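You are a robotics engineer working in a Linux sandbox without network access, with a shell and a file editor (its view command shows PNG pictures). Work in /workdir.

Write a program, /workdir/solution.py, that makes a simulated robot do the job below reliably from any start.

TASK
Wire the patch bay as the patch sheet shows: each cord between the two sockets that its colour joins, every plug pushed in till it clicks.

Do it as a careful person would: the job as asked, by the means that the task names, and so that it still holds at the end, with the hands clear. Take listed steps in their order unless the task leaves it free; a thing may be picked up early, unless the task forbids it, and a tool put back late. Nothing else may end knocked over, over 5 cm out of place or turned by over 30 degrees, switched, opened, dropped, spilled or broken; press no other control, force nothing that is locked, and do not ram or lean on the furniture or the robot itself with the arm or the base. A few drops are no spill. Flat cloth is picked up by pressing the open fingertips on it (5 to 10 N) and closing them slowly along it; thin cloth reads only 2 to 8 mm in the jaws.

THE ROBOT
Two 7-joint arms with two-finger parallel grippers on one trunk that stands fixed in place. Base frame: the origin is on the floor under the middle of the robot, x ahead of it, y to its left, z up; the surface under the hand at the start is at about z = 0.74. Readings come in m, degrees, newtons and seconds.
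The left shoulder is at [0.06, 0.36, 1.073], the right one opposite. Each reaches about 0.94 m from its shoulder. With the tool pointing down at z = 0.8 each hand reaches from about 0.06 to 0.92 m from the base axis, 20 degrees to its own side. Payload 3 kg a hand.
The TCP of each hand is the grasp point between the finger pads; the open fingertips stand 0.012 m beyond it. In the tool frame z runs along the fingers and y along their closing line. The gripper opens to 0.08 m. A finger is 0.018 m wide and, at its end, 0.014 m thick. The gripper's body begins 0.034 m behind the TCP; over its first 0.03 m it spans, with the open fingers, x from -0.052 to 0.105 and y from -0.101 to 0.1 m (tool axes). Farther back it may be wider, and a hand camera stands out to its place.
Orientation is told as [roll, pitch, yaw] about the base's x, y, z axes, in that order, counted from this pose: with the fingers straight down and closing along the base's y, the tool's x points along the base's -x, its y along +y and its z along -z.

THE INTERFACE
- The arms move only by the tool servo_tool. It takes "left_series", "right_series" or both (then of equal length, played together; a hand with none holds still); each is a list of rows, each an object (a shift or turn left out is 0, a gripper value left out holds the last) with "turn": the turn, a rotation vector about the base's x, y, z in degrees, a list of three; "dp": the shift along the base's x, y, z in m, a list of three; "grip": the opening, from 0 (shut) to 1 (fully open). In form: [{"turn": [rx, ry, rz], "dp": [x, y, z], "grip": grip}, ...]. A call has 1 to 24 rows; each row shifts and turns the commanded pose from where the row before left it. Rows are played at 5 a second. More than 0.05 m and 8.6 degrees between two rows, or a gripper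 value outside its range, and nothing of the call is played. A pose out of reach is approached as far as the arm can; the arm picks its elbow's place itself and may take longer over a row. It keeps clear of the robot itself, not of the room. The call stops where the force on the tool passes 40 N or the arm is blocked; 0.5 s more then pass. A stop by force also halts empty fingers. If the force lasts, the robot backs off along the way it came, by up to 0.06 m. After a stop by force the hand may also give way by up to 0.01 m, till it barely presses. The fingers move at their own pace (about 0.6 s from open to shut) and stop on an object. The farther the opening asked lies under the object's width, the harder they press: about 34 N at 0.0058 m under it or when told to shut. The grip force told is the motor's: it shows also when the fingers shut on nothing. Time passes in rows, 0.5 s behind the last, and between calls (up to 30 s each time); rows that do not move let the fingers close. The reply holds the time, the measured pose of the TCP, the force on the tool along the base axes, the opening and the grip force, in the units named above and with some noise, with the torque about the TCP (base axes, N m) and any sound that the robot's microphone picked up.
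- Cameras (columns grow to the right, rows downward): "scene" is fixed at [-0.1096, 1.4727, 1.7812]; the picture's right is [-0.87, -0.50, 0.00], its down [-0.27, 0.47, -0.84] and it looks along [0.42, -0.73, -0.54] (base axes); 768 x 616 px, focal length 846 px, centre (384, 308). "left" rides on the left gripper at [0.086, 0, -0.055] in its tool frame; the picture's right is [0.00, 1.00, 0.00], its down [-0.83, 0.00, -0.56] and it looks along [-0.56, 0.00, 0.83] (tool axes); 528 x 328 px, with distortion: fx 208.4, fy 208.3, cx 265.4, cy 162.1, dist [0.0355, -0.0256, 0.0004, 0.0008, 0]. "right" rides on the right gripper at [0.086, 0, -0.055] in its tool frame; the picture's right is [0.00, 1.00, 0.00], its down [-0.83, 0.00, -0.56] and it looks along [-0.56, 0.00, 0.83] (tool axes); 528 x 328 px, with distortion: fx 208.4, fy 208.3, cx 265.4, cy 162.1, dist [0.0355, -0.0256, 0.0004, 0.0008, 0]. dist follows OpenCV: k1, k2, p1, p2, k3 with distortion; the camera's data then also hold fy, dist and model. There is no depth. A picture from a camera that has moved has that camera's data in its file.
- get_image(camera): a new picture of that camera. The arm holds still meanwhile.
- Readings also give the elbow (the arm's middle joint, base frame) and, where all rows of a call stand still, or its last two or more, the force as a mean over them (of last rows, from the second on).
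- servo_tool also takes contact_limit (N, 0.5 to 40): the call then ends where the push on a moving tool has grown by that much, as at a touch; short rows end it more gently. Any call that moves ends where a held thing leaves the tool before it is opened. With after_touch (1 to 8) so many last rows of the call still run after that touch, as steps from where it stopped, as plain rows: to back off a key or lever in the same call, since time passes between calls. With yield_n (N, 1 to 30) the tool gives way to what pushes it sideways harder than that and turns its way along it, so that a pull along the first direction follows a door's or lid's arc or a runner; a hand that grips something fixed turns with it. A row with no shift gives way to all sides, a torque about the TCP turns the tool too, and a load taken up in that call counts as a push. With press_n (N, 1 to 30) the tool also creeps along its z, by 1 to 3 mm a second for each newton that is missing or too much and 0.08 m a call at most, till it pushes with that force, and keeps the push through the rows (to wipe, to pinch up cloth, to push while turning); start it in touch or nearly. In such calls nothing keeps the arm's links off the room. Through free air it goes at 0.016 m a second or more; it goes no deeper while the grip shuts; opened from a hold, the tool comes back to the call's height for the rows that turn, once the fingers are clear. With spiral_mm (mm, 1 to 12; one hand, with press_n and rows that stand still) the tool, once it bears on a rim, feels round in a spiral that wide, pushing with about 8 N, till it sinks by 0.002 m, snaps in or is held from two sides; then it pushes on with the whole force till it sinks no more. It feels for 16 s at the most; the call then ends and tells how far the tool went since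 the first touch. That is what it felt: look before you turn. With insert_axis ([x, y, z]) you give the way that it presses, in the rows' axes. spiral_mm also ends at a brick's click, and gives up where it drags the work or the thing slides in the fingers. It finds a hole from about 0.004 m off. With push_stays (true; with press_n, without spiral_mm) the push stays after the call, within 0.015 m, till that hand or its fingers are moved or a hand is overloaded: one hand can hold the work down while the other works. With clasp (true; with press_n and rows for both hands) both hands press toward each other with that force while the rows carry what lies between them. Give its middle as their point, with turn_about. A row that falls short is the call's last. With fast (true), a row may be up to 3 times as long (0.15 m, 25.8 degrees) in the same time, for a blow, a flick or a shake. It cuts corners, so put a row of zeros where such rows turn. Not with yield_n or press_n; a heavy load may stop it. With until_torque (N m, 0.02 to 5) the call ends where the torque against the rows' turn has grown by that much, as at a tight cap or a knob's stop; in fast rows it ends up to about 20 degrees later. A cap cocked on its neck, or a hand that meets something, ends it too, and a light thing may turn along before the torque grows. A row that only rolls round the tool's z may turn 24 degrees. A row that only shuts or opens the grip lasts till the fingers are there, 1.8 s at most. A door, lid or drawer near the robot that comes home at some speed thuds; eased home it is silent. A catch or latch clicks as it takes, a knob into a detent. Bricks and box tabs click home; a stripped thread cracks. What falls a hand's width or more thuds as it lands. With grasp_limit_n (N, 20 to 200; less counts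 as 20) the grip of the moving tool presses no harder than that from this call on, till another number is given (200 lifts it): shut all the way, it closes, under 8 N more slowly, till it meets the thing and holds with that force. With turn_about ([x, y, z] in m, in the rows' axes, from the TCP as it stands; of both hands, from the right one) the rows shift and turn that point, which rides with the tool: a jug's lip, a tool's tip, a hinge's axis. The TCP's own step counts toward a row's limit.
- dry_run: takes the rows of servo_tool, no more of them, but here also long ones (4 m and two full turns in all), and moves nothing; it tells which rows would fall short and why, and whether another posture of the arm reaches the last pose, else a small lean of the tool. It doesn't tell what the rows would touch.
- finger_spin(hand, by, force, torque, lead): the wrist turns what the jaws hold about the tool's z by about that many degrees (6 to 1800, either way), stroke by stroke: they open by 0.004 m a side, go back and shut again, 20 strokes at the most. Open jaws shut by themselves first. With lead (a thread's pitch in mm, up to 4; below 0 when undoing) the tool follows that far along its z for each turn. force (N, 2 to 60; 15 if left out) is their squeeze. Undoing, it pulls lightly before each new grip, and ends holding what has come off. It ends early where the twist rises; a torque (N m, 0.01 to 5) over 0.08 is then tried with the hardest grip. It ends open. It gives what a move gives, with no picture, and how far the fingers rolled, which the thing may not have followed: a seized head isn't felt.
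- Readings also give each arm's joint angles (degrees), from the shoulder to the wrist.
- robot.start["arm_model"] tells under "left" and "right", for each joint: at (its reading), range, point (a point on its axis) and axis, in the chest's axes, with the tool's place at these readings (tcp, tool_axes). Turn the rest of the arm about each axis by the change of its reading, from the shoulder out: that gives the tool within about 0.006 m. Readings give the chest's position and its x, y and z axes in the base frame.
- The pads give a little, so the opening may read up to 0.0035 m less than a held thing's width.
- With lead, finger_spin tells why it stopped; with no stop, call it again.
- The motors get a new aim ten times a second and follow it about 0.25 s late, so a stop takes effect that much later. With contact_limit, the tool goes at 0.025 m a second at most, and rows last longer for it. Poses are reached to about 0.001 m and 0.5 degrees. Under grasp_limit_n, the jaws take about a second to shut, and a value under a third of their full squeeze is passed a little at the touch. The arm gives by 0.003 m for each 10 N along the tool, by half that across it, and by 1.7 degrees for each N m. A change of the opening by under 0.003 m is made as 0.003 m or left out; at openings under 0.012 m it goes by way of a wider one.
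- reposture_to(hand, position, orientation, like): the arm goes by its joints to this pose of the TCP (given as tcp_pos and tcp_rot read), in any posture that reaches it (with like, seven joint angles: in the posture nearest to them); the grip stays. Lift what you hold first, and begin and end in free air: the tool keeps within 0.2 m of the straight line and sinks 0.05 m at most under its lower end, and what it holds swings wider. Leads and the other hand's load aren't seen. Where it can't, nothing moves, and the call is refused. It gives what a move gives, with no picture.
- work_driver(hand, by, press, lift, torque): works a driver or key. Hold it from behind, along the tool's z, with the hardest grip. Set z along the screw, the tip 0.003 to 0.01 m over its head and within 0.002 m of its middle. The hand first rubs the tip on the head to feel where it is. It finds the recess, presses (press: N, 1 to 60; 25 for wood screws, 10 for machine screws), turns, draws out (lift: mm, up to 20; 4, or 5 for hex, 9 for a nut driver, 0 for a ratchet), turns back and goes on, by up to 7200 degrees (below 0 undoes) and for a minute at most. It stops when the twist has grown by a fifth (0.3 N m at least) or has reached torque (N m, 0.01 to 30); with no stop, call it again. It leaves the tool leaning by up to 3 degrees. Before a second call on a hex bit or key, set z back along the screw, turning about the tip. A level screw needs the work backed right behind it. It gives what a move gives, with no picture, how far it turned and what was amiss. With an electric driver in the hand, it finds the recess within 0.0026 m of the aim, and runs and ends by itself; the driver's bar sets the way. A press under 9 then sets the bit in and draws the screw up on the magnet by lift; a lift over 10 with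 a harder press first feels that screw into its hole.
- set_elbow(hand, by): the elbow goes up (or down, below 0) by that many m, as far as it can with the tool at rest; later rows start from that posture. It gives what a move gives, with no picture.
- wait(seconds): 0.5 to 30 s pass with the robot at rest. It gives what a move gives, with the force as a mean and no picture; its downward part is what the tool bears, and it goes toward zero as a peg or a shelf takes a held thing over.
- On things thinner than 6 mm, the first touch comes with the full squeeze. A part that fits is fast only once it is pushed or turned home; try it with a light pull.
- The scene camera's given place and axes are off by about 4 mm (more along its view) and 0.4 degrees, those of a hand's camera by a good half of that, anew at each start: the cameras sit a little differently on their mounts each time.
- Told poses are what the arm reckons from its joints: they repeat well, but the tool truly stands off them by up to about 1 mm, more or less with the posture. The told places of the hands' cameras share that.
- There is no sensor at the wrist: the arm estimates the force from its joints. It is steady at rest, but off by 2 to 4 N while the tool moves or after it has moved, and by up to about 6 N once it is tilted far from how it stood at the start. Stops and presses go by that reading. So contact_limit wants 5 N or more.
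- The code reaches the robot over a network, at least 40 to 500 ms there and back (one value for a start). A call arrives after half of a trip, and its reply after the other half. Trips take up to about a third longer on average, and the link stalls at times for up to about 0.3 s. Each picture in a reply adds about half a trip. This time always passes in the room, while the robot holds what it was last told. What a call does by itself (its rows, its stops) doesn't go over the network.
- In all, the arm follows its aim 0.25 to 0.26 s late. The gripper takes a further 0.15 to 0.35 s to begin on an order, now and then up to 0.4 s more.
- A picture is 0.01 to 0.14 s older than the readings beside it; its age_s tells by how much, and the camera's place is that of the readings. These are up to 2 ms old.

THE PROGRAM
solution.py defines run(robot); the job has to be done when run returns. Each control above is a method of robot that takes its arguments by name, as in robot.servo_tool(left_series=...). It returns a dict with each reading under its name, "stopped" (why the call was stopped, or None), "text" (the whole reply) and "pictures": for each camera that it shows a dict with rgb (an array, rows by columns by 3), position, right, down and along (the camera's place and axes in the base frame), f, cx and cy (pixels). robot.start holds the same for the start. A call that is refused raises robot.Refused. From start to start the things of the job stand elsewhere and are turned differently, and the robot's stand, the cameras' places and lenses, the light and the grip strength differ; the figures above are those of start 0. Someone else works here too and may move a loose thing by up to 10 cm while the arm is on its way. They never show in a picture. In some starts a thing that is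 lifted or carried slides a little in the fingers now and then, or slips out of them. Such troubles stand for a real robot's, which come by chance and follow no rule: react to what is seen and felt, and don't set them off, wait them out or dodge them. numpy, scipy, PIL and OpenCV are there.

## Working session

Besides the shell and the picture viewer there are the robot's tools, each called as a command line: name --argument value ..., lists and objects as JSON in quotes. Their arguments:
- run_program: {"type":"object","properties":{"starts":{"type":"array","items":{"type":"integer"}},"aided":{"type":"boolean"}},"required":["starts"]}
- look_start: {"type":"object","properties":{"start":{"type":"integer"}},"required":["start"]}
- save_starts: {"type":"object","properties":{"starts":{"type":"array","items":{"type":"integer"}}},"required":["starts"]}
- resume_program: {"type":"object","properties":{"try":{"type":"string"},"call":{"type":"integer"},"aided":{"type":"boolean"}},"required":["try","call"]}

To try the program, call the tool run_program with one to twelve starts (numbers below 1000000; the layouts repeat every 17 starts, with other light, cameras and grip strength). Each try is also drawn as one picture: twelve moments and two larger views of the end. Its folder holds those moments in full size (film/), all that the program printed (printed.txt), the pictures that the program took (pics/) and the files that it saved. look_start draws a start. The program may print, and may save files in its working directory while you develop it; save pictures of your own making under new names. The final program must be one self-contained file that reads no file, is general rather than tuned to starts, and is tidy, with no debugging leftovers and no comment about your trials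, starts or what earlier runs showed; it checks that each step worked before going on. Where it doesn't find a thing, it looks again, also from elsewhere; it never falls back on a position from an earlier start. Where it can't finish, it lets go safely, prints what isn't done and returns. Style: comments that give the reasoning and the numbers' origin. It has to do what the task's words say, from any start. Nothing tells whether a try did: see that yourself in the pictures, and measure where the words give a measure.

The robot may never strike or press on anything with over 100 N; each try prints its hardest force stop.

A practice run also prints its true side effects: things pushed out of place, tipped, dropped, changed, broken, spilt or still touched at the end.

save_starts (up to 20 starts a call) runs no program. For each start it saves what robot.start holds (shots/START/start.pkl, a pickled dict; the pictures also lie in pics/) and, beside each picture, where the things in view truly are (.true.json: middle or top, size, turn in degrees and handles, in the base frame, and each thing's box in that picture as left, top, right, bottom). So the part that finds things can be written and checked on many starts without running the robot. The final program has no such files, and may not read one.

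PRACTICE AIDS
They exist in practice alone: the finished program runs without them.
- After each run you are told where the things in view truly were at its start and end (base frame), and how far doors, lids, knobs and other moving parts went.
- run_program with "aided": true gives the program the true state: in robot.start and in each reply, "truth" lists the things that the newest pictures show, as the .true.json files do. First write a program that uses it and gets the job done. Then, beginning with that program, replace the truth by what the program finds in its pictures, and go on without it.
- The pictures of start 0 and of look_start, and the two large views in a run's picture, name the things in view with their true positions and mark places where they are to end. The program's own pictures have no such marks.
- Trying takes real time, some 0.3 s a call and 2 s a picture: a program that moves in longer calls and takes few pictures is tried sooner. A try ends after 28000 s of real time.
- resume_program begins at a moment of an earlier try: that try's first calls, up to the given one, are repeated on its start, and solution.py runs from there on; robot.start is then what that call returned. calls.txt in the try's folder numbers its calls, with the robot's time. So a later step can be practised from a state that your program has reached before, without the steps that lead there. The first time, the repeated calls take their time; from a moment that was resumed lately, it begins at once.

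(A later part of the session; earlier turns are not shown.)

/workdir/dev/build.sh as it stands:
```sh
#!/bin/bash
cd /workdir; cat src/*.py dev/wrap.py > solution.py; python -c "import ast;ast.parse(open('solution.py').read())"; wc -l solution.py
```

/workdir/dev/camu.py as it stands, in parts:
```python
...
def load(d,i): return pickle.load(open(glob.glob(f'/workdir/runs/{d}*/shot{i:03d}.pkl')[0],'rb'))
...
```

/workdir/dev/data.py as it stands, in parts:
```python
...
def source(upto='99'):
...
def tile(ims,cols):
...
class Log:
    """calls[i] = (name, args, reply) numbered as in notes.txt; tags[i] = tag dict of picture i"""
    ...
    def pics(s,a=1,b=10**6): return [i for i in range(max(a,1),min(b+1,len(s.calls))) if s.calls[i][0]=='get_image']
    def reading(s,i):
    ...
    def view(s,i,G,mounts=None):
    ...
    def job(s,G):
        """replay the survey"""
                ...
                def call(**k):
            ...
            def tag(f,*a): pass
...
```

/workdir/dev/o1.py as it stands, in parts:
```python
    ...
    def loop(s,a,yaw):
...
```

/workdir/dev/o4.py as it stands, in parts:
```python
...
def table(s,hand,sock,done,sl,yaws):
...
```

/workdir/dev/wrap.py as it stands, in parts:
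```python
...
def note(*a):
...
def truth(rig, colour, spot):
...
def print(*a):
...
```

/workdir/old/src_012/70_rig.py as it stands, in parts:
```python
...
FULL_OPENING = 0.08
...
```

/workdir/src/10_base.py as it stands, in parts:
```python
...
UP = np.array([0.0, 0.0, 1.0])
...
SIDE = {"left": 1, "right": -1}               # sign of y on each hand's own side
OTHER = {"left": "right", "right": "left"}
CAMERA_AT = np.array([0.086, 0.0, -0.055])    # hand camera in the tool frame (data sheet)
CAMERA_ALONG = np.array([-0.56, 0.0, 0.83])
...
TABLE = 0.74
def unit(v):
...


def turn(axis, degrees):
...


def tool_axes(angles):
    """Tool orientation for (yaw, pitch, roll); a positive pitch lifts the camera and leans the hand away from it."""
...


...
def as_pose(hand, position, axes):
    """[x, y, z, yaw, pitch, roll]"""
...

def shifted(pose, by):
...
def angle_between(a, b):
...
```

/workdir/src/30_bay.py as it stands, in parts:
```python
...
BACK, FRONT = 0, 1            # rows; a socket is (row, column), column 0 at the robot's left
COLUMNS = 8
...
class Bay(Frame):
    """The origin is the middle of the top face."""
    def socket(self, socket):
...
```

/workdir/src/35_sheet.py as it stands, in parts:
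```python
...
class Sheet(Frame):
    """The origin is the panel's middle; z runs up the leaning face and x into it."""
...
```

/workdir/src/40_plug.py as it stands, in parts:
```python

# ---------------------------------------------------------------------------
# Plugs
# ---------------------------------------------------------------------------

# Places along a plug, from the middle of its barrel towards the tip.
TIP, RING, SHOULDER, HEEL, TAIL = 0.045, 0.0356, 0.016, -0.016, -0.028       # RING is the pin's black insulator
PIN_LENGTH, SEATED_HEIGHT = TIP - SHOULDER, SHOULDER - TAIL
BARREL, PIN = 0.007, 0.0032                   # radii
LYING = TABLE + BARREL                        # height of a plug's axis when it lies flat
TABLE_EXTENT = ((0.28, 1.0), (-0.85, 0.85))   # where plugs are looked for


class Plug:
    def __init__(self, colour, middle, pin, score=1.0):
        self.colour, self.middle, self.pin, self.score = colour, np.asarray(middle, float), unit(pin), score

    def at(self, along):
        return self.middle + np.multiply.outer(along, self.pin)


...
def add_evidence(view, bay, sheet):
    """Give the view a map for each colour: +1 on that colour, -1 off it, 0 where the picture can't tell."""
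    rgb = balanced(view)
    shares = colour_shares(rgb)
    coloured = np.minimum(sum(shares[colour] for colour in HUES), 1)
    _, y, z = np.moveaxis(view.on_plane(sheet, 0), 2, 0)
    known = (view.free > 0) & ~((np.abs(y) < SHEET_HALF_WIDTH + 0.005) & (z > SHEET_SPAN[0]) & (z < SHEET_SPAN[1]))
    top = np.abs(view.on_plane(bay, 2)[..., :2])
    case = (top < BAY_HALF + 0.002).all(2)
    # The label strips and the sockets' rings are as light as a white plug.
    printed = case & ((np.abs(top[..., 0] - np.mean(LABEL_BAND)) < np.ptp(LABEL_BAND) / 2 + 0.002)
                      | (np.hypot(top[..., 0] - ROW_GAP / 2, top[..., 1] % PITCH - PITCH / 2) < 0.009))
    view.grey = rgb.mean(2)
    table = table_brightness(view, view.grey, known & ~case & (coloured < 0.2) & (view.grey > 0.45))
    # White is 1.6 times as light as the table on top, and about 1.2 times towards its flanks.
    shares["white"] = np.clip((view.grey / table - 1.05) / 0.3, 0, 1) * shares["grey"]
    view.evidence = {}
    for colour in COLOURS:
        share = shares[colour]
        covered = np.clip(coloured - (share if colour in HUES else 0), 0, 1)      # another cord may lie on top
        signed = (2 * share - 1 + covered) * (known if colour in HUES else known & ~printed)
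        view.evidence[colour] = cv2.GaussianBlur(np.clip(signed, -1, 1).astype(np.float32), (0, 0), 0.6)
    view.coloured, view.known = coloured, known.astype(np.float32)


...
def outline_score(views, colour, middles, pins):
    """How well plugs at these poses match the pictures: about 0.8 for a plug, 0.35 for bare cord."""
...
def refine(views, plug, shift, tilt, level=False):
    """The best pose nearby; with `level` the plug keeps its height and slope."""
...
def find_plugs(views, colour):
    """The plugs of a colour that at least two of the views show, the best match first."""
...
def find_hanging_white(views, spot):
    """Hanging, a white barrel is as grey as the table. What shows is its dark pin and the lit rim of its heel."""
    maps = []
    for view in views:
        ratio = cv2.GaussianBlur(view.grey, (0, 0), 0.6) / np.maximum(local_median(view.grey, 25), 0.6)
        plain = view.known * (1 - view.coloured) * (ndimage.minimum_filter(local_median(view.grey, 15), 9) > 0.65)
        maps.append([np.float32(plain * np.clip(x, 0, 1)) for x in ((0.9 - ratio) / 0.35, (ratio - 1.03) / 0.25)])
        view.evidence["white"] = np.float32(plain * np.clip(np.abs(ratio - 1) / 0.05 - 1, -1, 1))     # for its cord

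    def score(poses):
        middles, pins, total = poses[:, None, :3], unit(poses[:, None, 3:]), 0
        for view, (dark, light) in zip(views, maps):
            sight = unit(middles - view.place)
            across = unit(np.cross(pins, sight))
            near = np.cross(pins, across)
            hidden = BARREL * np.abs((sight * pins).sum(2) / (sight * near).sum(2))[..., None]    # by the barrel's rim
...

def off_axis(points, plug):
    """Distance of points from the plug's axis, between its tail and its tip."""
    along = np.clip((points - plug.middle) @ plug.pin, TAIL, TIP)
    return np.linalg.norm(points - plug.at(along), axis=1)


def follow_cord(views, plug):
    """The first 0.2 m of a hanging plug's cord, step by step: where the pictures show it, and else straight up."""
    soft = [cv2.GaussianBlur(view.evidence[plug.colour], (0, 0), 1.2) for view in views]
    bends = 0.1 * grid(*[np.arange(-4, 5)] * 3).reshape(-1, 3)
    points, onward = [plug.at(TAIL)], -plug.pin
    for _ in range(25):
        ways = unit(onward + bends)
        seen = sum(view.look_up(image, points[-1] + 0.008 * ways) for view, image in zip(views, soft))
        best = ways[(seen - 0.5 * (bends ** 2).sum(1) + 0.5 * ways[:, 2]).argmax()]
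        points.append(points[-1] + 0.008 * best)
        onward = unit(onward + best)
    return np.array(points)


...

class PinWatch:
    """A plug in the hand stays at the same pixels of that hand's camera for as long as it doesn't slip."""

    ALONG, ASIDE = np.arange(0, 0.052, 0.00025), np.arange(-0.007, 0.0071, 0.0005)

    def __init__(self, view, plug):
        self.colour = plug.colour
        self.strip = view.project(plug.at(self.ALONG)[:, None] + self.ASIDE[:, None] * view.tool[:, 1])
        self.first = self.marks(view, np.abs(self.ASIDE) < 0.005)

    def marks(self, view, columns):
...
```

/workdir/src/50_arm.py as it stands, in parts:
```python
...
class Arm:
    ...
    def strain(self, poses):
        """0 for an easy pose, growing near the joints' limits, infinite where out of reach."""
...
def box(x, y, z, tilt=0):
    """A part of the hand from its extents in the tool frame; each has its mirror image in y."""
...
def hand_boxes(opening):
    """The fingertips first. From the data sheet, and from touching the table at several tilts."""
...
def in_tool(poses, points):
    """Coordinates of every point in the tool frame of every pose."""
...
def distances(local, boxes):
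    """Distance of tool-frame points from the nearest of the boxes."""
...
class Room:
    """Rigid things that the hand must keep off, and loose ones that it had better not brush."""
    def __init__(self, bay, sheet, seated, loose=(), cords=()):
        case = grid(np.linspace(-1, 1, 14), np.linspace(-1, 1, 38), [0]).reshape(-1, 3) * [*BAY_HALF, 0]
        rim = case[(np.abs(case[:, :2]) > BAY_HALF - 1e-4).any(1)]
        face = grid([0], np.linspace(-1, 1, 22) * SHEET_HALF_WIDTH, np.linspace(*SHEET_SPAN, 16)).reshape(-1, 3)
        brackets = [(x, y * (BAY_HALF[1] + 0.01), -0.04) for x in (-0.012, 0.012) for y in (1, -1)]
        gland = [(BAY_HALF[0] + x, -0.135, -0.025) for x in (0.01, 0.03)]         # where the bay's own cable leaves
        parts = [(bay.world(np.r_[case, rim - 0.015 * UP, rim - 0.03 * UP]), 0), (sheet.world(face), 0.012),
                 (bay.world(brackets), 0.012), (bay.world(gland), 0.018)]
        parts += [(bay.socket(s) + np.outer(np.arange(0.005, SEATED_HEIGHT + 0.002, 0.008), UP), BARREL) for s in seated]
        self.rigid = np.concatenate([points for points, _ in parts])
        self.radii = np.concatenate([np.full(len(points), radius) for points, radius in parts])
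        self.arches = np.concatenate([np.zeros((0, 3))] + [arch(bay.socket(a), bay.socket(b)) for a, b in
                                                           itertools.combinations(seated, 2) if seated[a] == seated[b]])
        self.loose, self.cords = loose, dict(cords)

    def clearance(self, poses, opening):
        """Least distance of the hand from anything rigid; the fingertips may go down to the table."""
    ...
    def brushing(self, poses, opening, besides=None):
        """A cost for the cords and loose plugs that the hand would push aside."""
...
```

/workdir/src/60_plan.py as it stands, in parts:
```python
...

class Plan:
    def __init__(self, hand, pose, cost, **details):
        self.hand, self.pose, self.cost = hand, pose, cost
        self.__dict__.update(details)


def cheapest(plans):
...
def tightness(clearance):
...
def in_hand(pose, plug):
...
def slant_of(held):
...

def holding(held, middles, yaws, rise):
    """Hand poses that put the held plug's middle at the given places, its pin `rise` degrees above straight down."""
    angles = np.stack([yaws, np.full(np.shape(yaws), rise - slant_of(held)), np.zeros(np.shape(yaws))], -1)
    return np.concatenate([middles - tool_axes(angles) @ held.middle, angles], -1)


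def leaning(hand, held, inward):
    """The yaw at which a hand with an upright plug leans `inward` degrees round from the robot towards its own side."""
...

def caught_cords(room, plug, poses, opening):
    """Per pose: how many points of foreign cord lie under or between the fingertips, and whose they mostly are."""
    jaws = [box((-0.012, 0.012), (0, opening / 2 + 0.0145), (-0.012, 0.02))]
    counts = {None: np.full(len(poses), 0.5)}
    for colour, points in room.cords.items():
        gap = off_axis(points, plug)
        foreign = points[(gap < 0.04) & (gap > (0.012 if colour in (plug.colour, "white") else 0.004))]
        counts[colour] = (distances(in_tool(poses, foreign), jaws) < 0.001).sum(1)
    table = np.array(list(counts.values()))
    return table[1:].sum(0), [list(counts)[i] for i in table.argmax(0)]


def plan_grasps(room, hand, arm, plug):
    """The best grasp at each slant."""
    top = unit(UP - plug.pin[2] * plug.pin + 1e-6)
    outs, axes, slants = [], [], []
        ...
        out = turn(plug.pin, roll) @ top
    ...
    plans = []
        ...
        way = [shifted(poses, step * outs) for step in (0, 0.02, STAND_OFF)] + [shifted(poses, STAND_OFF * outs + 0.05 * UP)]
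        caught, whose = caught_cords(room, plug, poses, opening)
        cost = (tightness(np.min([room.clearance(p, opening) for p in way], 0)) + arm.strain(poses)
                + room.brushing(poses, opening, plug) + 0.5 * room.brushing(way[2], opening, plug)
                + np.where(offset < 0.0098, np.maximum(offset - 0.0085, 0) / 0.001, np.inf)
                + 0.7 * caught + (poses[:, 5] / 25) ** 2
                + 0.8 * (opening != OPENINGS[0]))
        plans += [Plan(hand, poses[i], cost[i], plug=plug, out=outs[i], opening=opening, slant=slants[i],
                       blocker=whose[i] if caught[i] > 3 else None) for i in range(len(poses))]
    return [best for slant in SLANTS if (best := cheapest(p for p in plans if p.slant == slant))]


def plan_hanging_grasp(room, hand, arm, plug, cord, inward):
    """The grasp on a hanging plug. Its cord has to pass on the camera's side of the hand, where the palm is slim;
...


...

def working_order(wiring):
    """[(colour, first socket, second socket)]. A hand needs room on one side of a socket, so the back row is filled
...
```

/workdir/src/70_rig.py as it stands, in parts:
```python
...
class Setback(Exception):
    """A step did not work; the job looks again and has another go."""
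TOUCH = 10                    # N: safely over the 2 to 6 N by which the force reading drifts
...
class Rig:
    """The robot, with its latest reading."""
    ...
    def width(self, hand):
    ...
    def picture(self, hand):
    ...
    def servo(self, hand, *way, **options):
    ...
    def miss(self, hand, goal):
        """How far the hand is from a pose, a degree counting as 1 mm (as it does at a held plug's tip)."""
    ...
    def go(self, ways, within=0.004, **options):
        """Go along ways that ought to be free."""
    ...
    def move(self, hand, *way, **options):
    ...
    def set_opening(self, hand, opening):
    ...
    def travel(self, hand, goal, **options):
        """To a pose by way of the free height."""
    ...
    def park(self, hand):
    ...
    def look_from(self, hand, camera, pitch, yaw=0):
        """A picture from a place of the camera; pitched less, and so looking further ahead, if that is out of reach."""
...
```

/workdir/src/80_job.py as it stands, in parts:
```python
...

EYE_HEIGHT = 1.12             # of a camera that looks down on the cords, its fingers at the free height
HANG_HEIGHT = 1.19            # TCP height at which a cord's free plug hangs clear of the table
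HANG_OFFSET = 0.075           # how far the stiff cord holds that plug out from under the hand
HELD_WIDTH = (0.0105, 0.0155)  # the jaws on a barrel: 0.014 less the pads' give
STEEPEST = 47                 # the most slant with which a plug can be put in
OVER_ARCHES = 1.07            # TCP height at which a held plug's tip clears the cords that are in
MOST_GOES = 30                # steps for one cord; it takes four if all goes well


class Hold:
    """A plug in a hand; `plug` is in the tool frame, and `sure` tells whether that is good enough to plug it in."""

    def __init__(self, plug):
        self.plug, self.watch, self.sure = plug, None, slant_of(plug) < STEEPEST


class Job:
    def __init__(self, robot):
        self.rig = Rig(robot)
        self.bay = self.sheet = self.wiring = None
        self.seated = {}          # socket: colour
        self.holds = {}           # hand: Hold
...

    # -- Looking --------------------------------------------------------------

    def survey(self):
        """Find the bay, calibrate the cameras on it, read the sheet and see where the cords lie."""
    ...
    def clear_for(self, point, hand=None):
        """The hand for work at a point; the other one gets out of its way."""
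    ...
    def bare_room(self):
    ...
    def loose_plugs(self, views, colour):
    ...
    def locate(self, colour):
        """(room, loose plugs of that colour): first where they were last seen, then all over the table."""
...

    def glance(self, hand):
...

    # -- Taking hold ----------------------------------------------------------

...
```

View /workdir/v/m.png

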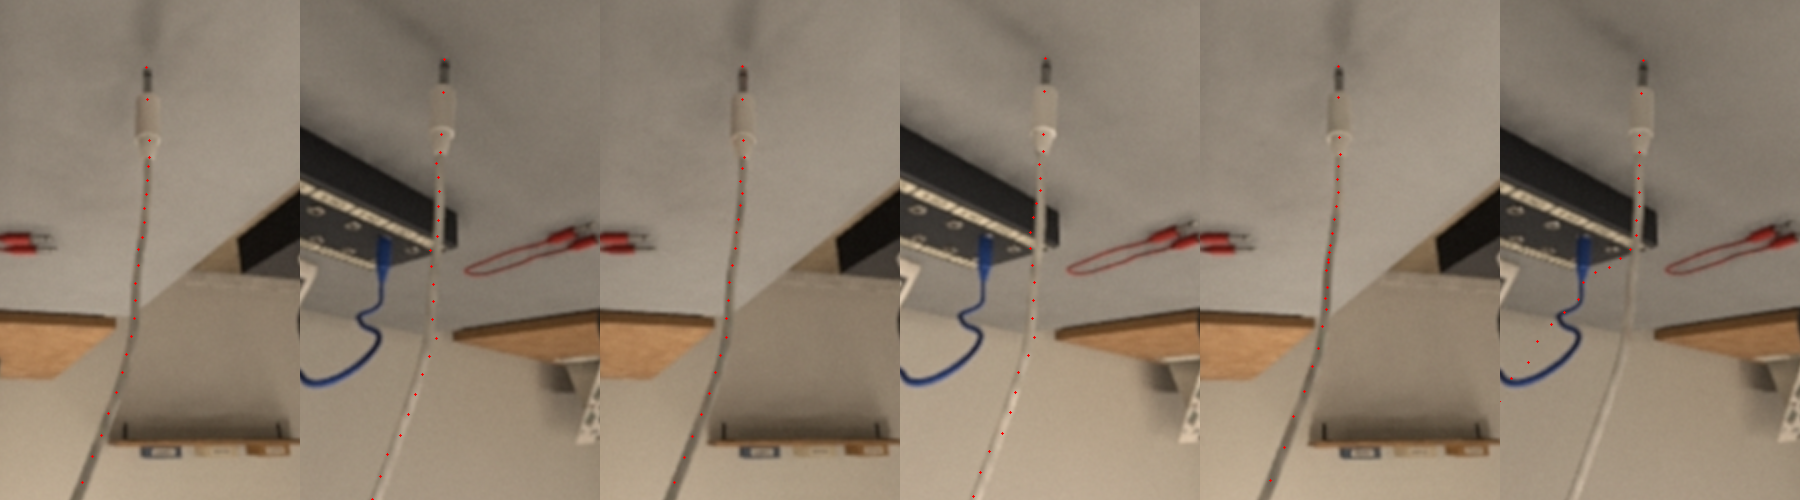

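```bash
cd /workdir && python - <<'E'
p='src/40_plug.py'; s=open(p).read()
s=s.replace("np.clip(np.abs(ratio - 1) / 0.05 - 1, -1, 1))     # for its cord","np.clip(np.abs(ratio - 1) / 0.1 - 0.5, -0.5, 0.4))    # its faint cord")
s=s.replace('''        best = ways[(seen - 0.5 * (bends ** 2).sum(1) + 0.5 * ways[:, 2]).argmax()]
''','''        plumb = unit(np.r_[(plug.middle - points[-1])[:2], 0.08])
        best = ways[(seen - (bends ** 2).sum(1) + 2 * ways @ plumb).argmax()]
''').replace("where the pictures show it, and else straight up.","where the pictures show it, else towards plumb.")
s=s[:s.index('\n\nclass PinWatch')]
open(p,'w').write(s)

p='src/60_plan.py'; s=open(p).read()
a=s.index('# ---'); b=s.index('class Plan:')
s=s[:a]+'''# ---------------------------------------------------------------------------
# Planning grasps and insertions
# ---------------------------------------------------------------------------
# A plug is held at a slant between the fingertips, so that its cord passes the palm. Stood upright over a socket,
# the hand then leans by that same slant. It is counted negative where the cord leaves on the camera's side; only
# then is the camera uppermost at the socket, and clear of the bay.

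SLANTS = (-58, -66, -74, -90, -110, 50, 70, 90, 110)      # degrees; under 56 the camera would touch the table
MOST_SLANT = {BACK: 60, FRONT: 76}            # beyond that the hand would come down on the bay
STEEP_SLANT = -46             # taken once a socket has the pin, where the hand would come too close
LEAN = {BACK: 105, FRONT: 0}  # which way a hand leans at a socket: out along the row, or towards the robot
GRIP_AT = -0.011              # far back on the barrel, which keeps the hand high over the bay
OPENINGS = (0.028, 0.021)     # round a 0.014 barrel; the narrow one fits between close neighbours
DETENT = 0.01                 # how far short of home a pin meets the socket's spring
HOVER = PIN_LENGTH + 0.01     # over its seat, a plug's tip clears the bay and a cord that lies on it
STAND_OFF = 0.055             # where the last look is taken before the fingers go down


'''+s[b:]
s=s.replace('''def holding(held, middles, yaws, rise):
    """Hand poses that put the held plug's middle at the given places, its pin `rise` degrees above straight down."""
    angles = np.stack([yaws, np.full(np.shape(yaws), rise - slant_of(held)), np.zeros(np.shape(yaws))], -1)
''','''def holding(held, middles, yaws):
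    """Hand poses that stand the held plug upright with its middle at the given places."""
    angles = np.stack([yaws, np.full(np.shape(yaws), -slant_of(held)), np.zeros(np.shape(yaws))], -1)
''')
a=s.index('def caught_cords'); b=s.index('def plan_grasps')
s=s[:a]+'''def caught_cords(room, plug, poses, opening):
    """Per pose: how many points of foreign cord lie under or between the fingertips."""
    jaws = [box((-0.012, 0.012), (0, opening / 2 + 0.0145), (-0.012, 0.02))]
    count = np.zeros(len(poses))
    for colour, points in room.cords.items():
        gap = off_axis(points, plug)
        foreign = points[(gap < 0.04) & (gap > (0.012 if colour in (plug.colour, "white") else 0.004))]
        count += (distances(in_tool(poses, foreign), jaws) < 0.001).sum(1)
    return count


'''+s[b:]
s=s.replace("        caught, whose = caught_cords(room, plug, poses, opening)\n","")
s=s.replace("0.7 * caught +","0.7 * caught_cords(room, plug, poses, opening) +")
s=s.replace('''slant=slants[i],
                       blocker=whose[i] if caught[i] > 3 else None) for i in range(len(poses))]''','''slant=slants[i])
                  for i in range(len(poses))]''')
a=s.index('def plan_hanging_grasp'); b=s.index('def working_order')
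s=s[:a]+'''def plan_hanging_grasp(room, hand, arm, plug, cord, row):
    """The grasp on a hanging plug, which the lightest touch on its wavy cord would push away. The hand comes in
    off-centre, and if need be askew, so that its camera passes beside the cord; closing sets the plug straight."""
    tilt = Rotation.align_vectors([plug.pin], [-UP])[0].as_matrix()
    ways, holds, costs = [], [], []
    for slant, extra, side, skew in itertools.product((-50, -58, -68), range(-30, 61, 15), (1, -1), (0, 8, 16)):
        if -slant <= MOST_SLANT[row]:
            held = ideal_hold(plug.colour, slant)
            axes = tilt @ tool_axes(np.array([leaning(hand, held, LEAN[row] + extra), -slant, 0]))
            out = np.cross(plug.pin, axes[:, 1])
            axes = turn(out, -side * skew) @ axes
            pose = as_pose(hand, plug.at(GRIP_AT) - axes @ held.at(GRIP_AT) + side * 0.022 * axes[:, 1], axes)
            ways.append([shifted(pose, back * out) for back in (0.075, 0.05, 0.025, 0.0125, 0)])
            holds.append(held)
            # Rather on the hand's own side of the cord, which will be led away to the other hand.
            costs.append((extra / 45) ** 2 + (skew / 12) ** 2 + (pose[5] / 25) ** 2 - 0.3 * side * axes[1, 1] * SIDE[hand])
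    poses, shape = np.reshape(ways, (-1, 6)), np.shape(ways)[:2]
    to_cord = distances(in_tool(poses, cord), hand_boxes(FULL_OPENING)[3:]).min(1).reshape(shape).min(1)
    costs = (costs + (np.maximum(0.02 - to_cord, 0) / 0.006) ** 2 + arm.strain(poses).reshape(shape).mean(1)
             + tightness(room.clearance(poses, FULL_OPENING).reshape(shape).min(1)))
    return cheapest(Plan(hand, way[-1], cost, start=way[0], held=held, gap=gap) for way, held, cost, gap in zip(ways, holds, costs, to_cord))


def ideal_hold(colour, slant):
    """A plug in the tool frame, its axis 0.004 m beyond the TCP, where the pads have most of its barrel."""
    sine, cosine = np.sin(np.radians(slant)), np.cos(np.radians(slant))
    pin = np.array([sine, 0, cosine])
    return Plug(colour, -GRIP_AT * pin + 0.004 * np.array([cosine, 0, -sine]), pin)


def plan_insertion(room, hand, arm, held, socket):
    """The hand's best pose with the held plug seated, and whether it has to take a steeper hold halfway."""
    extras = np.arange(-45, 61, 7.5)
    yaws = leaning(hand, held, LEAN[socket[0]] + extras)
    seat = room.bay.socket(socket) + SHOULDER * UP
    poses = holding(held, seat, yaws)
    above = shifted(poses, HOVER * UP)
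    cost = (arm.strain(np.r_[poses, above]).reshape(2, -1).mean(0) + (extras / 40) ** 2
            + room.brushing(poses, OPENINGS[1]) + 0.5 * room.brushing(above, OPENINGS[1]))
    hovering, seated, halfway, steep = (room.clearance(p, OPENINGS[1]) for p in (
        above, poses, shifted(poses, DETENT * UP), holding(ideal_hold(held.colour, STEEP_SLANT), seat, yaws)))
    costs = {False: cost + tightness(np.minimum(hovering, seated)),
             True: cost + tightness(np.min([hovering, halfway, steep], 0)) + 1}
    plan = cheapest(Plan(hand, pose, c, socket=socket, regrip=regrip) for regrip in costs for pose, c in zip(poses, costs[regrip]))
    if plan:
        plan.way_in = plan_way_in(room, arm, plan.pose)
    return plan


def lean_of(pose):
    """The level direction from a socket to the hand that holds a plug upright over it."""
    return unit(tool_axes(pose[3:])[:, 2] * [-1, -1, 0])


def plan_way_in(room, arm, seated):
    """The pose from which the hand comes level to a socket, on the side that it leans to, which is free of plugs.
    From there it pushes the other cords aside; from above it would press them down over the socket."""
    lean = lean_of(seated)
    aside = unit([min(lean[0], 0), lean[1], 0])               # not backwards: reach is short there, and the sheet near
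    poses = shifted(seated + 0 * np.zeros((8, 1)), HOVER * UP + np.outer(np.arange(8) * 0.02, aside))
    good = np.cumprod(np.isfinite(arm.strain(poses)) & (room.clearance(poses, OPENINGS[1]) > 0.005))
    # An arch may lean 0.08 m out of the plane of its plugs.
    near = distances(in_tool(poses, room.arches), hand_boxes(OPENINGS[1])).min(1, initial=1) < 0.08
    return poses[min(near.sum(), max(good.sum() - 1, 0))]


'''+s[b:]
s=s.replace("poses = shifted(seated + 0 * np.zeros((8, 1)), HOVER","poses = shifted(seated, HOVER")
open(p,'w').write(s)
p='src/50_arm.py'; s=open(p).read()
s=s.replace("self.loose, self.cords = loose, dict(cords)","self.bay, self.loose, self.cords = bay, loose, dict(cords)")
open(p,'w').write(s)
E
cat > dev/h3.py <<'E'
from data import *
import time
G=source('60'); globals().update({k:v for k,v in G.items() if not k.startswith('__')})
G['note']=lambda *a:None; exec(open('old/src_014/70_rig.py').read()+open('old/src_014/80_job.py').read(),G)
np.set_printoptions(precision=0,linewidth=200)
for run,cases in (('014_start0',[('green',42),('blue',102),('blue',128),('white',241)]),('014_start3',[('green',42)]),
   ('014_start11',[('green',42),('blue',110),('blue',135)]),('014_start13',[('green',41),('blue',100)])):
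    L=Log(run); j=L.job(G)
    for col,a in cases:
        V=[L.view(i,G,j.rig.mounts) for i in L.pics(a)[:2]]; hand=V[0].hand
        for v in V: add_evidence(v,j.bay,j.sheet)
        plug=find_hanging_white(V,np.array([.46,.08,.81])) if col=='white' else max([p for p in find_plugs(V,col) if p.middle[0]<j.bay.origin[0]-.1 and p.middle[2]>.77],key=lambda p:p.score); C=follow_cord(V,plug)
        out=[]
        for row in (0,1):
            t=time.time(); g=plan_hanging_grasp(j.bare_room(),hand,j.rig.arms[hand],plug,C,row)
            out.append('none' if not g else f"{g.pose[3:]} sl {slant_of(g.held):.0f} side {in_hand(g.pose,plug).middle[1]*1e3:.0f} gap {g.gap*1e3:.0f} cost {g.cost:.1f}")
        print(run[4:],col,hand,(plug.pin*100),(C[[8,16,24]]-plug.middle)[:,:2].ravel()*1e3,' | '.join(out),'%.1fs'%(time.time()-t))
E
python dev/h3.py
```

```text
start0 green right [  2. -37. -93.] [ -9.  14.   0. -23.   2. -23.] [-59.  40. -19.] sl -58 side -22 gap 23 cost 1.4 | [176.  68.  28.] sl -58 side -20 gap 17 cost 2.8 0.2s
start0 blue left [-14.  12. -98.] [ -1.  -5. -16.  16. -17.  17.] [ 95.  40. -13.] sl -50 side -19 gap 19 cost 4.1 | [-177.   51.  -14.] sl -58 side -22 gap 20 cost 1.5 0.2s
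start0 blue right [  0.  33. -94.] [ -3. -10.  -3. -14.  -4. -10.] [-40.  65.  24.] sl -50 side 22 gap 18 cost 1.6 | [131.  46. -24.] sl -58 side -22 gap 22 cost 1.9 0.2s
start0 white right [  -2.    6. -100.] [  6.   2.  18.  -4.  19. -10.] [-59.  61.   2.] sl -58 side 22 gap 19 cost 0.4 | [158.  66.  -7.] sl -68 side -22 gap 26 cost 0.8 0.2s
start3 green right [-46. -12. -88.] [ 0.  3. 12.  5. 15.  8.] [-83.  63. -25.] sl -58 side 19 gap 10 cost 7.7 | [180.  42.  18.] sl -68 side 22 gap 15 cost 2.2 0.2s
start11 green right [  -4.    4. -100.] [ 6.  0. 21. -1. 22. -1.] [-61.  53.  -1.] sl -50 side 22 gap 15 cost 0.9 | [161.  65.  -4.] sl -68 side -22 gap 22 cost 0.8 0.2s
start11 blue right [-25.  -2. -97.] [10.  3. 16.  3. 23.  6.] [-55.  64.   7.] sl -58 side 19 gap 22 cost 2.3 | [161.  45.  -4.] sl -58 side -20 gap 19 cost 1.2 0.2s
start11 blue left [  8. -21. -97.] [ 1.  2. 22. -1. 21. -0.] [ 62.  60. -15.] sl -50 side -22 gap 19 cost 1.2 | [-132.   54.   22.] sl -58 side 22 gap 22 cost 1.7 0.2s
start13 green right [ -7. -40. -92.] [ 0. 17. 13. -6. 10. -8.] [-84.  36. -12.] sl -58 side -22 gap 20 cost 0.7 | [228.  40.  24.] sl -58 side 22 gap 20 cost 2.7 0.2s
start13 blue right [ 20.   2. -98.] [  2.   0. -14.  -0. -18.  -1.] [-46.  52.  17.] sl -58 side 22 gap 17 cost 1.3 | [155.  69. -11.] sl -58 side -22 gap 19 cost 0.9 0.2s
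```

```bash
cd /workdir && python - <<'E'
p='src/60_plan.py'; s=open(p).read()
s=s.replace('''             + tightness(room.clearance(poses, FULL_OPENING).reshape(shape).min(1)))''','''             + tightness(room.clearance(poses, FULL_OPENING).reshape(shape).min(1))
             + room.brushing(poses, FULL_OPENING).reshape(shape).max(1))''')
s=s.replace("np.outer(np.arange(8) * 0.02, aside))","np.outer(np.arange(0.04, 0.15, 0.02), aside))")
open(p,'w').write(s)

p='src/40_plug.py'; s=open(p).read()
s=s.replace('''def off_axis(''','''def standing_out(views, colour, mouth):
    """By how much a plug of that colour in a socket is short of home, or None if there is none."""
    heights = np.arange(-0.003, 0.024, 0.001)
    scores = outline_score(views, colour, mouth + np.outer(SHOULDER + heights, UP), np.tile(-UP, (len(heights), 1)))
    standing_out.debug = scores.max(), heights[scores.argmax()]
    return heights[scores.argmax()] if scores.max() > 0.3 else None


def off_axis(''')
s=s.replace('''    # White is 1.6 times''','''    table[case] = 0.55                        # over the dark case, white in shade stands out as well
    # White is 1.6 times''')
open(p,'w').write(s)

p='src/80_job.py'; s=open(p).read()
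a=s.index('EYE_HEIGHT ='); b=s.index('    # -- Looking')
s=s[:a]+'''EYE_HEIGHT = 1.12             # of a camera that looks down on the cords, its fingers at the free height
HANG_OFFSET = 0.075           # how far the stiff cord holds its hanging plug out from under the hand
HELD_WIDTH = (0.0115, 0.0155)  # the jaws on a barrel: 0.014 less the pads' give
OVER_ARCHES = 1.07            # TCP height at which a held plug's tip clears the cords that are in
MOST_GOES = 24                # steps for one cord; it takes four if all goes well


class Job:
    def __init__(self, robot):
        self.rig = Rig(robot)
        self.bay = self.sheet = self.wiring = None
        self.seated = {}          # socket: colour
        self.goals = {}           # hand: its socket for the cord in work, the hand that plugs in first coming first
        self.holds = {}           # hand: its plug, in the tool frame
        self.doubted = set()      # hands whose plug did not go in, and has to be taken anew
        self.ways_out = {}        # hand: poses that lead back into free air
        self.last_seen = {}       # colour: where to look first for its loose plugs
        self.failed = []          # grasps that did not work
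        self.hangings = 0         # in a row, without a catch

'''+s[b:]
a=s.index('    # -- Taking hold')
s=s[:a]+'''    def examine(self, sockets):
        """{socket: how far short of home its plug stands, or None}, from two pictures aslant from the front."""
        middle = np.mean([self.bay.socket(s) for s in sockets], 0)
        hand, views = self.clear_for(middle), []
        for side in (SIDE[hand], -SIDE[hand]):
            views.append(self.rig.look_from(hand, [self.bay.origin[0] - 0.22, middle[1] + 0.06 * side, 1.03], -10, yaw=-10 * side))
            add_evidence(views[-1], self.bay, self.sheet)
        colours = {s: colour for colour, ends in self.wiring.items() for s in ends}
        found = {s: (standing_out(views, colours[s], self.bay.socket(s)), standing_out.debug) for s in sockets}
        note("examine", [(s, d) for s, (_, d) in found.items()])
        return {s: h for s, (h, _) in found.items()}

    # -- Taking hold ----------------------------------------------------------

    def suits(self, hand, slant):
        return 0 < -slant <= MOST_SLANT[self.goals[hand][0]]

    def pick(self, colour):
        """Take one of a cord's plugs off the table, after a last look from close by."""
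        rig = self.rig
        room, plugs = self.locate(colour)
        grasps = [g for plug in plugs for hand, arm in rig.arms.items() for g in plan_grasps(room, hand, arm, plug)]
        for grasp in grasps:      # a hold that doesn't suit has to be changed, and what has failed once may fail again
            grasp.cost += 5 * (not self.suits(grasp.hand, grasp.slant))
            grasp.cost += sum(2 + 4 * (abs(grasp.slant - failed.slant) < 20) for failed in self.failed
                              if np.linalg.norm(grasp.plug.middle - failed.plug.middle) < 0.015)
        if not (grasp := cheapest(grasps)):
            raise Setback(f"there is no room to take a {colour} plug")
        note("pick", colour, [p.score for p in plugs], grasp.plug.middle, grasp.hand, grasp.pose[3:], grasp.slant, grasp.opening, grasp.cost)
        hand = self.clear_for(None, grasp.hand)
        self.failed.append(grasp)
        rig.travel(hand, shifted(grasp.pose, STAND_OFF * grasp.out), opening=grasp.opening, step=0.035)
        plug = refine([self.glance(hand)], grasp.plug, 0.003, 0.08, level=True)       # one picture can't tell the height
        note("close", plug.score, (plug.middle - grasp.plug.middle) * 1e3, angle_between(plug.pin, grasp.plug.pin))
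        if plug.score < 0.45:
            raise Setback(f"the {colour} plug is no longer where it was")
        grasp = cheapest(g for g in plan_grasps(room, hand, rig.arms[hand], plug)
                         if g.slant == grasp.slant and rig.miss(hand, shifted(g.pose, STAND_OFF * g.out)) < 0.035)
        if not grasp:
            raise Setback(f"there is no room to take the {colour} plug")
        self.ways_out[hand] = [shifted(grasp.pose, 0.03 * grasp.out + 0.03 * UP)]
        rig.move(hand, shifted(grasp.pose, 0.025 * grasp.out), within=0.0012, step=0.015, opening=grasp.opening)
        stopped = rig.servo(hand, grasp.pose, step=0.005, contact_limit=TOUCH)
        if stopped: note("down", rig.pose(hand) - grasp.pose)
        if rig.miss(hand, grasp.pose) > 0.003:
            raise Setback(f"the fingers met something on their way to the {colour} plug")
        held = in_hand(rig.pose(hand), plug)
        self.grip(hand, Plug(colour, held.middle * [1, 0, 1], held.pin * [1, 0, 1]))      # closing centres and lines it up
        self.carry({hand: self.ways_out.pop(hand)}, step=0.012)
        self.failed.pop()

    def grip(self, hand, held):
        self.rig.set_opening(hand, 0)
        note("grip", self.rig.width(hand))
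        self.rig.picture(hand); tag(self.rig, hand, "taken", held)
        if not self.has_plug(hand):
            raise Setback(f"the {hand} hand missed the {held.colour} plug")
        self.holds[hand] = held
        self.doubted.discard(hand)

    def has_plug(self, hand):
        return HELD_WIDTH[0] < self.rig.width(hand) < HELD_WIDTH[1]

    def carry(self, ways, step=0.03, within=0.01, **options):
        self.rig.go(ways, step=step, within=within, **options)
        for hand, held in self.holds.items():
            self.last_seen[held.colour] = self.rig.pose(hand)[:3]
            if not self.has_plug(hand):
                raise Setback(f"the {held.colour} plug slipped out of the {hand} hand")

    def station(self, taker):
        """The spot on the table over which a hand takes a hanging plug: clear of the bay by that hand's bulk."""
        x, y, _ = self.bay.origin
        return np.array([x - (0.2 if self.goals[taker][0] == BACK else 0.15), y / 2 + 0.03 * SIDE[OTHER[taker]], TABLE])

    def hang(self, hand):
        """Lift the whole cord, pass in front of the bay and let its free plug hang still over the station."""
        here, held = self.rig.pose(hand), self.holds[hand]
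        slant = slant_of(held)
        yaw = leaning(hand, held, 90 if slant > 0 else 110 if self.goals[hand][0] == BACK else 35)
        yaw += 45 * (self.hangings % 3) * np.sign(-78 * SIDE[hand] - yaw)     # shows the cord's bends from another side
        self.hangings += 1
        # With the held plug nearly level its cord droops in a plain arc; over an upright one it would loop.
        angles = np.array([yaw, 80 * np.sign(slant) - slant, 0])
        over = (self.station(OTHER[hand]) - HANG_OFFSET * np.sign(slant) * turn(UP, yaw)[:, 0])[:2]
        # The tip hangs 0.38 to 0.42 m below the hand. Set down, it stops swinging; lifted slowly, it stays still.
        high, down, up = (np.r_[over, TABLE + height, angles] for height in (0.46, 0.365, 0.425))
        way = [np.r_[here[:2], max(here[2], 0.95), here[3], (here[4] + high[4]) / 2, 0],
               np.r_[(here[0] + 2 * high[0]) / 3, here[1], high[2], (here[3] + yaw) / 2, high[4:]], high]
        self.carry({hand: way}, within=0.02)
        self.carry({hand: [down]}, step=0.015)
        self.carry({hand: [up]}, step=0.003)

    def find_hanging(self, hand, colour):
        """(hanging plug, its cord), from two pictures from the side."""
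        spot, views = self.station(hand) + 0.07 * UP, []
        for inward in (50, 105)[::-1 if self.goals[hand][0] == BACK else 1]:
            angles = np.array([-SIDE[hand] * inward, -25, 0])
            pose = np.r_[spot + 0.02 * UP - tool_axes(angles) @ (0.23 * CAMERA_ALONG + CAMERA_AT), angles]
            self.rig.move(hand, pose, within=0.02, opening=FULL_OPENING)
            views.append(self.glance(hand))
            truth(self.rig, colour, spot)
        plugs = [find_hanging_white(views, spot)] if colour == "white" else self.loose_plugs(views, colour)
        note("hanging", [((p.middle - spot) * 1e3, p.pin, p.score) for p in plugs])
        for plug in plugs:
            if plug.score > 0.45 and np.linalg.norm(plug.middle - spot) < 0.12:
                tag(self.rig, hand, "far", in_hand(self.rig.pose(hand), plug))
                return plug, follow_cord(views, plug)
        raise Setback(f"the hanging {colour} plug was not seen")

    def take_hanging(self):
        """The free hand takes the other end of the cord."""
        rig, (carrier, held) = self.rig, *self.holds.items()
        hand = OTHER[self.clear_for(None, carrier)]
        self.hang(carrier)
        plug, cord = self.find_hanging(hand, held.colour)
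        grasp = plan_hanging_grasp(self.bare_room(), hand, rig.arms[hand], plug, cord, self.goals[hand][0])
        if not grasp:
            raise Setback(f"the hanging {held.colour} plug is out of reach")
        note("take", hand, grasp.pose[3:], slant_of(grasp.held), grasp.gap, grasp.cost)
        # The hand turns about where its camera can't meet the cord.
        aside = np.r_[self.station(hand) + [-0.02, 0.2 * SIDE[hand], 0.13], grasp.pose[3], grasp.pose[4] / 2, 0]
        rig.move(hand, np.r_[aside[:3], rig.pose(hand)[3:]], aside, grasp.start, step=0.035)
        self.ways_out[hand] = [grasp.start, aside]
        rig.move(hand, grasp.pose, step=0.01, within=0.001)
        rig.picture(hand); tag(rig, hand, "round", in_hand(rig.pose(hand), plug))
        self.grip(hand, grasp.held)
        del self.ways_out[hand]
        self.hangings = 0

    def side_by_side(self, height):
        """The hands that hold the cord go in front of the bay, 0.25 m apart."""
        x, y, _ = self.bay.origin
        self.carry({hand: [np.r_[x - 0.19, y / 2 + 0.125 * SIDE[hand], height, self.bearing(hand)]] for hand in self.holds},
                   step=0.025, within=0.02)

    def bearing(self, hand):
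        """Turned much as at its socket, and leaning just a little."""
        held = self.holds[hand]
        return np.array([leaning(hand, held, 110 if self.goals[hand][0] == BACK else 20), -20 * np.sign(slant_of(held)), 0])

    def let_go(self, hand):
        """Stand the held plug on the table and open."""
        rig = self.rig
        pose = rig.pose(hand)
        tip = tool_axes(pose[3:]) @ self.holds[hand].at(TIP)
        rig.servo(hand, np.r_[pose[:2], TABLE + max(-tip[2], 0.045) + 0.004, pose[3:]], step=0.015)
        self.release(hand, FULL_OPENING / 2)

    def release(self, hand, opening):
        """Open, back off along the fingers and on to the leaning side, clear of the cords before the hand rights itself."""
        rig = self.rig
        self.holds.pop(hand, None)
        self.ways_out.pop(hand, None)
        rig.set_opening(hand, opening)
        back = shifted(rig.pose(hand), -0.05 * tool_axes(rig.pose(hand)[3:])[:, 2])
        lean = lean_of(back)
        clear = shifted(back, 0.07 * unit([min(lean[0], 0), lean[1], 0]) + 0.03 * UP)
        rig.servo(hand, back, clear * [1, 1, 1, 1, 0.5, 1], step=0.015)
        rig.park(hand)

    # -- Plugging in ----------------------------------------------------------

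    def plan(self, hand, held):
        socket = self.goals[hand]
        room = Room(self.bay, self.sheet, {s: colour for s, colour in self.seated.items() if s != socket})
        if not (insertion := plan_insertion(room, hand, self.rig.arms[hand], held, socket)):
            self.doubted.add(hand)
            raise Setback(f"there is no room to put the {held.colour} plug in")
        note("plan", held.colour, socket, hand, insertion.pose[3], slant_of(held), insertion.regrip, insertion.cost, np.linalg.norm((insertion.way_in - insertion.pose)[:2]))
        return insertion

    def plug_in_first(self, hand):
        """Both hands bring the cord over the arches of those that are in, and down on either side of them. The other
        hand keeps in front and to its own side, near enough for the 0.37 m of cord to stay slack."""
        other, insertion = OTHER[hand], self.plan(hand, self.holds[hand])
        way = [np.r_[insertion.way_in[:2], OVER_ARCHES, insertion.pose[3], self.bearing(hand)[1:]], insertion.way_in,
               shifted(insertion.pose, HOVER * UP)]
        escort = [np.r_[pose[:2] + [-0.19, 0.11 * SIDE[other]], z, self.bearing(other)]
                  for pose, z in zip(way, (OVER_ARCHES, 1.01, 0.96))]
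        self.side_by_side(OVER_ARCHES)
        self.carry({hand: way[:2], other: escort[:2]}, step=0.025)
        if _SCENE: self.rig.robot.get_image(camera="scene")
        self.ways_out[hand] = way[:0:-1]
        self.carry({hand: way[2:], other: escort[2:]}, step=0.015)
        self.insert(insertion)

    def plug_in_second(self, hand):
        insertion = self.plan(hand, self.holds[hand])
        self.carry({hand: [insertion.way_in]}, step=0.02)
        if _SCENE: self.rig.robot.get_image(camera="scene")
        self.ways_out[hand] = [shifted(insertion.pose, HOVER * UP), insertion.way_in]
        self.carry({hand: self.ways_out[hand][:1]}, step=0.015)
        self.insert(insertion)

    def insert(self, insertion):
        """From over the socket: find it, push the plug home and let go."""
        hand = insertion.hand
        self.doubted.add(hand)
        self.rig.picture(hand); tag(self.rig, hand, "hover", self.holds[hand])
        self.find_hole(insertion)
        if insertion.regrip:
            self.take_again(insertion, STEEP_SLANT)
        self.press_home(insertion)

    def find_hole(self, insertion):
        """Feel for the hole till the pin is well in. The jaws centre a plug, so it is least sure along the lean."""
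        rig, hand, seated = self.rig, insertion.hand, insertion.pose
        for offset in (0, 0.004, -0.004, 0.008, -0.008, 0.012, -0.012):
            aim = shifted(seated, offset * lean_of(seated))
            way = [shifted(aim, (PIN_LENGTH + 0.008) * UP)]
            if offset:
                way.insert(0, np.r_[rig.pose(hand)[:2], way[0][2:]])
            self.carry({hand: way}, step=0.008, within=0.0007)
            rig.servo(hand, shifted(aim, DETENT * UP), step=0.003, contact_limit=TOUCH)
            short = rig.pose(hand)[2] - seated[2]
            note("peck", offset, short, rig.reading[hand + "_wrist_force"])
            if DETENT + 0.006 < short < PIN_LENGTH - 0.004:       # caught in the mouth
                self.press(hand, 9)
            if rig.pose(hand)[2] < seated[2] + PIN_LENGTH - 0.008:
                return
        raise Setback(f"the {self.holds[hand].colour} plug did not find its socket")

    def take_again(self, insertion, slant):
        """With the pin in its socket: loosen the fingers, so that the plug stands true, and take it anew."""
        rig, hand = self.rig, insertion.hand
        held = self.holds.pop(hand)
        middle = rig.pose(hand)[:3] + tool_axes(rig.pose(hand)[3:]) @ held.middle
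        mouth, held = self.bay.socket(insertion.socket), ideal_hold(held.colour, slant)
        short = np.clip(middle[2] - mouth[2] - SHOULDER, DETENT + 0.001, DETENT + 0.004)
        rig.set_opening(hand, OPENINGS[1])
        rig.servo(hand, holding(held, mouth + (SHOULDER + short) * UP, insertion.pose[3]), step=0.01)
        self.grip(hand, held)
        self.doubted.add(hand)

    def press(self, hand, force):
        """True if it clicked."""
        before = self.rig.pose(hand)
        reply = self.rig.call("servo_tool", **{hand + "_series": [{}] * 2}, press_n=force, spiral_mm=6, insert_axis=[0, 0, -1])
        note("press", force, reply["stopped"], self.rig.pose(hand) - before, reply.get("heard"))
        return "snap" in str(reply.get("heard", ""))

    def press_home(self, insertion):
        """A plug that is held a little askew binds, so it is taken anew if the first push fails."""
        hand = insertion.hand
        colour = self.holds[hand].colour
        for force in (24, 26, 30):
            if self.has_plug(hand) and self.press(hand, force):
                self.seated[insertion.socket] = colour
                return self.release(hand, OPENINGS[1])
            if force == 24:
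                self.take_again(insertion, max(slant_of(self.holds[hand]), STEEP_SLANT))
        raise Setback(f"the {colour} plug did not click")

    def take_standing(self, hand, colour, short):
        """Take hold of the plug that stands in a hand's socket, `short` of home."""
        held = ideal_hold(colour, STEEP_SLANT)
        insertion = self.plan(self.clear_for(None, hand), held)
        pose = shifted(insertion.pose, short * UP)
        back = shifted(pose, -0.04 * tool_axes(pose[3:])[:, 2])
        self.rig.travel(hand, insertion.way_in, opening=OPENINGS[1], step=0.035)
        self.ways_out[hand] = [back, insertion.way_in]
        self.rig.move(hand, back, pose, step=0.01, within=0.001)
        self.grip(hand, held)
        self.ways_out[hand][0] = shifted(insertion.pose, HOVER * UP)
        return insertion

    def unplug(self, hand, colour):
        insertion = self.take_standing(hand, colour, 0)
        self.carry({hand: self.ways_out[hand][:1]}, step=0.003)
        del self.seated[insertion.socket], self.ways_out[hand]
        self.carry({hand: [insertion.way_in, np.r_[insertion.way_in[:2], OVER_ARCHES, self.bearing(hand)]]}, step=0.02)

    # -- The whole job --------------------------------------------------------

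    def advance(self, colour):
        """One step towards wiring a cord."""
        (lead, first), (follower, second) = self.goals.items()
        unfit = [hand for hand, held in self.holds.items() if hand in self.doubted or not self.suits(hand, slant_of(held))]
        if first in self.seated:
            if follower not in self.holds:
                self.unplug(lead, colour)
            elif unfit:
                self.let_go(follower)
            else:
                self.plug_in_second(follower)
        elif not self.holds:
            self.pick(colour)
        elif len(self.holds) == 1:
            self.take_hanging()
        elif unfit:
            self.side_by_side(0.93)
            self.let_go(unfit[0])
        else:
            self.plug_in_first(lead)

    def recover(self):
        for hand in list(self.holds):
            if not self.has_plug(hand):
                del self.holds[hand]
        for hand in list(self.ways_out):
            way = self.ways_out.pop(hand)
            if hand in self.holds:
                self.rig.servo(hand, np.r_[self.rig.pose(hand)[:2], way[0][2:]], step=0.005)
            self.rig.servo(hand, *way, step=0.015, opening=None if hand in self.holds else max(self.rig.width(hand), OPENINGS[0]))
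        for hand in SIDE:
            if hand not in self.holds:
                self.rig.park(hand)

    def wire(self):
        for colour, first, second in working_order(self.wiring):
            lead = "left" if first[1] < COLUMNS / 2 else "right"      # it leans out over its own end of the bay
            self.goals = {lead: first, OTHER[lead]: second}
            for _ in range(MOST_GOES):
                if second in self.seated:
                    break
                try:
                    self.advance(colour)
                except Setback as setback:
                    print(f"Trying again: {setback}.")
                    self.recover()
            if _SCENE: self.rig.robot.get_image(camera="scene")
            self.examine([first, second])


def run(robot):
    job = Job(robot)
    try:
        job.survey()
        job.wire()
        job.examine([s for s in job.seated if s[1] < 4])
        job.examine([s for s in job.seated if s[1] >= 4])
    except Setback as setback:
        print(f"Stopped: {setback}.")
    for hand in SIDE:
        job.rig.park(hand)
'''
open(p,'w').write(s)
E
bash dev/build.sh
cat > dev/o11.py <<'E'
# reach of the fixed poses
from data import *
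G=source(); globals().update({k:v for k,v in G.items() if not k.startswith('__')}); G['note']=lambda *a:None; G['_SCENE']=False
lay,wiring=pickle.load(open('dev/lay.pkl','rb'))
class R:
    def __init__(s,st): s.start=st
for s in map(int,sys.argv[1:]):
    o,y,so,sy=lay[s]; j=Job(R(pickle.load(open(f'shots/{s}/start.pkl','rb')))); j.bay=Bay(*o,y); j.sheet=Sheet(*so,sy,30); j.wiring=wiring; bad=[]
    def carry(ways,**k):
        for h,w in ways.items():
            c=j.rig.arms[h].strain(np.array(w)); 
            for p,x in zip(w,c):
                if x>3.5: bad.append((what,h[0],np.round(p,2).tolist(),round(x,1)))
    j.carry=carry; j.insert=lambda i:None
    for c,a,b in working_order(wiring):
        lead='left' if a[1]<4 else 'right'; j.goals={lead:a,OTHER[lead]:b}
        if c in('green','blue'):
          for h in SIDE:
            for sl in (-58,-74,-110,70,110):
                j.holds={h:ideal_hold(c,sl)}; j.rig.pose=lambda h_:np.array([.5,.25*SIDE[h],.8,0,0,0])
                for n in range(3): j.hangings=n; what=f'hang {c} {sl} {n}'; j.hang(h)
        for sl in (-58,-74):
            j.holds={lead:ideal_hold(c,-58),OTHER[lead]:ideal_hold(c,sl)}; what=f'first {c}'
            try:
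                j.plug_in_first(lead); j.side_by_side(.93); j.seated[a]=c; what=f'second {c} {sl}'; j.plug_in_second(OTHER[lead])
            except Setback as e: bad.append((what,str(e)))
        j.seated[b]=c
    print(s,o[:2].round(2),len(bad))
    seen=set()
    for b in bad:
        if b[:2] not in seen: print('   ',b)
        seen.add(b[:2])
E
python dev/o11.py 0 3 11 13 | head -70
```

```text
1666 solution.py
0 [0.66 0.1 ] 5
    ('hang green -110 2', 'l', [0.58, 0.05, 1.2, -20.0, 30.0, 0.0], np.float64(5.7))
    ('hang blue -58 0', 'r', [0.54, -0.05, 1.1, -70.0, -22.0, 0.0], np.float64(4.0))
    ('hang blue -110 2', 'r', [0.58, 0.05, 1.2, 20.0, 30.0, 0.0], np.float64(inf))
3 [ 0.71 -0.05] 7
    ('hang green -110 1', 'l', [0.63, 0.04, 1.2, 25.0, 30.0, 0.0], np.float64(3.8))
    ('hang green -110 2', 'l', [0.63, -0.02, 1.2, -20.0, 30.0, 0.0], np.float64(inf))
    ('hang blue -110 2', 'r', [0.63, -0.03, 1.2, 20.0, 30.0, 0.0], np.float64(inf))
11 [ 0.61 -0.05] 0
13 [0.61 0.15] 5
    ('hang blue -58 0', 'r', [0.49, -0.03, 1.2, -70.0, -22.0, 0.0], np.float64(3.7))
    ('hang blue -110 2', 'r', [0.53, 0.07, 1.2, 20.0, 30.0, 0.0], np.float64(inf))
```

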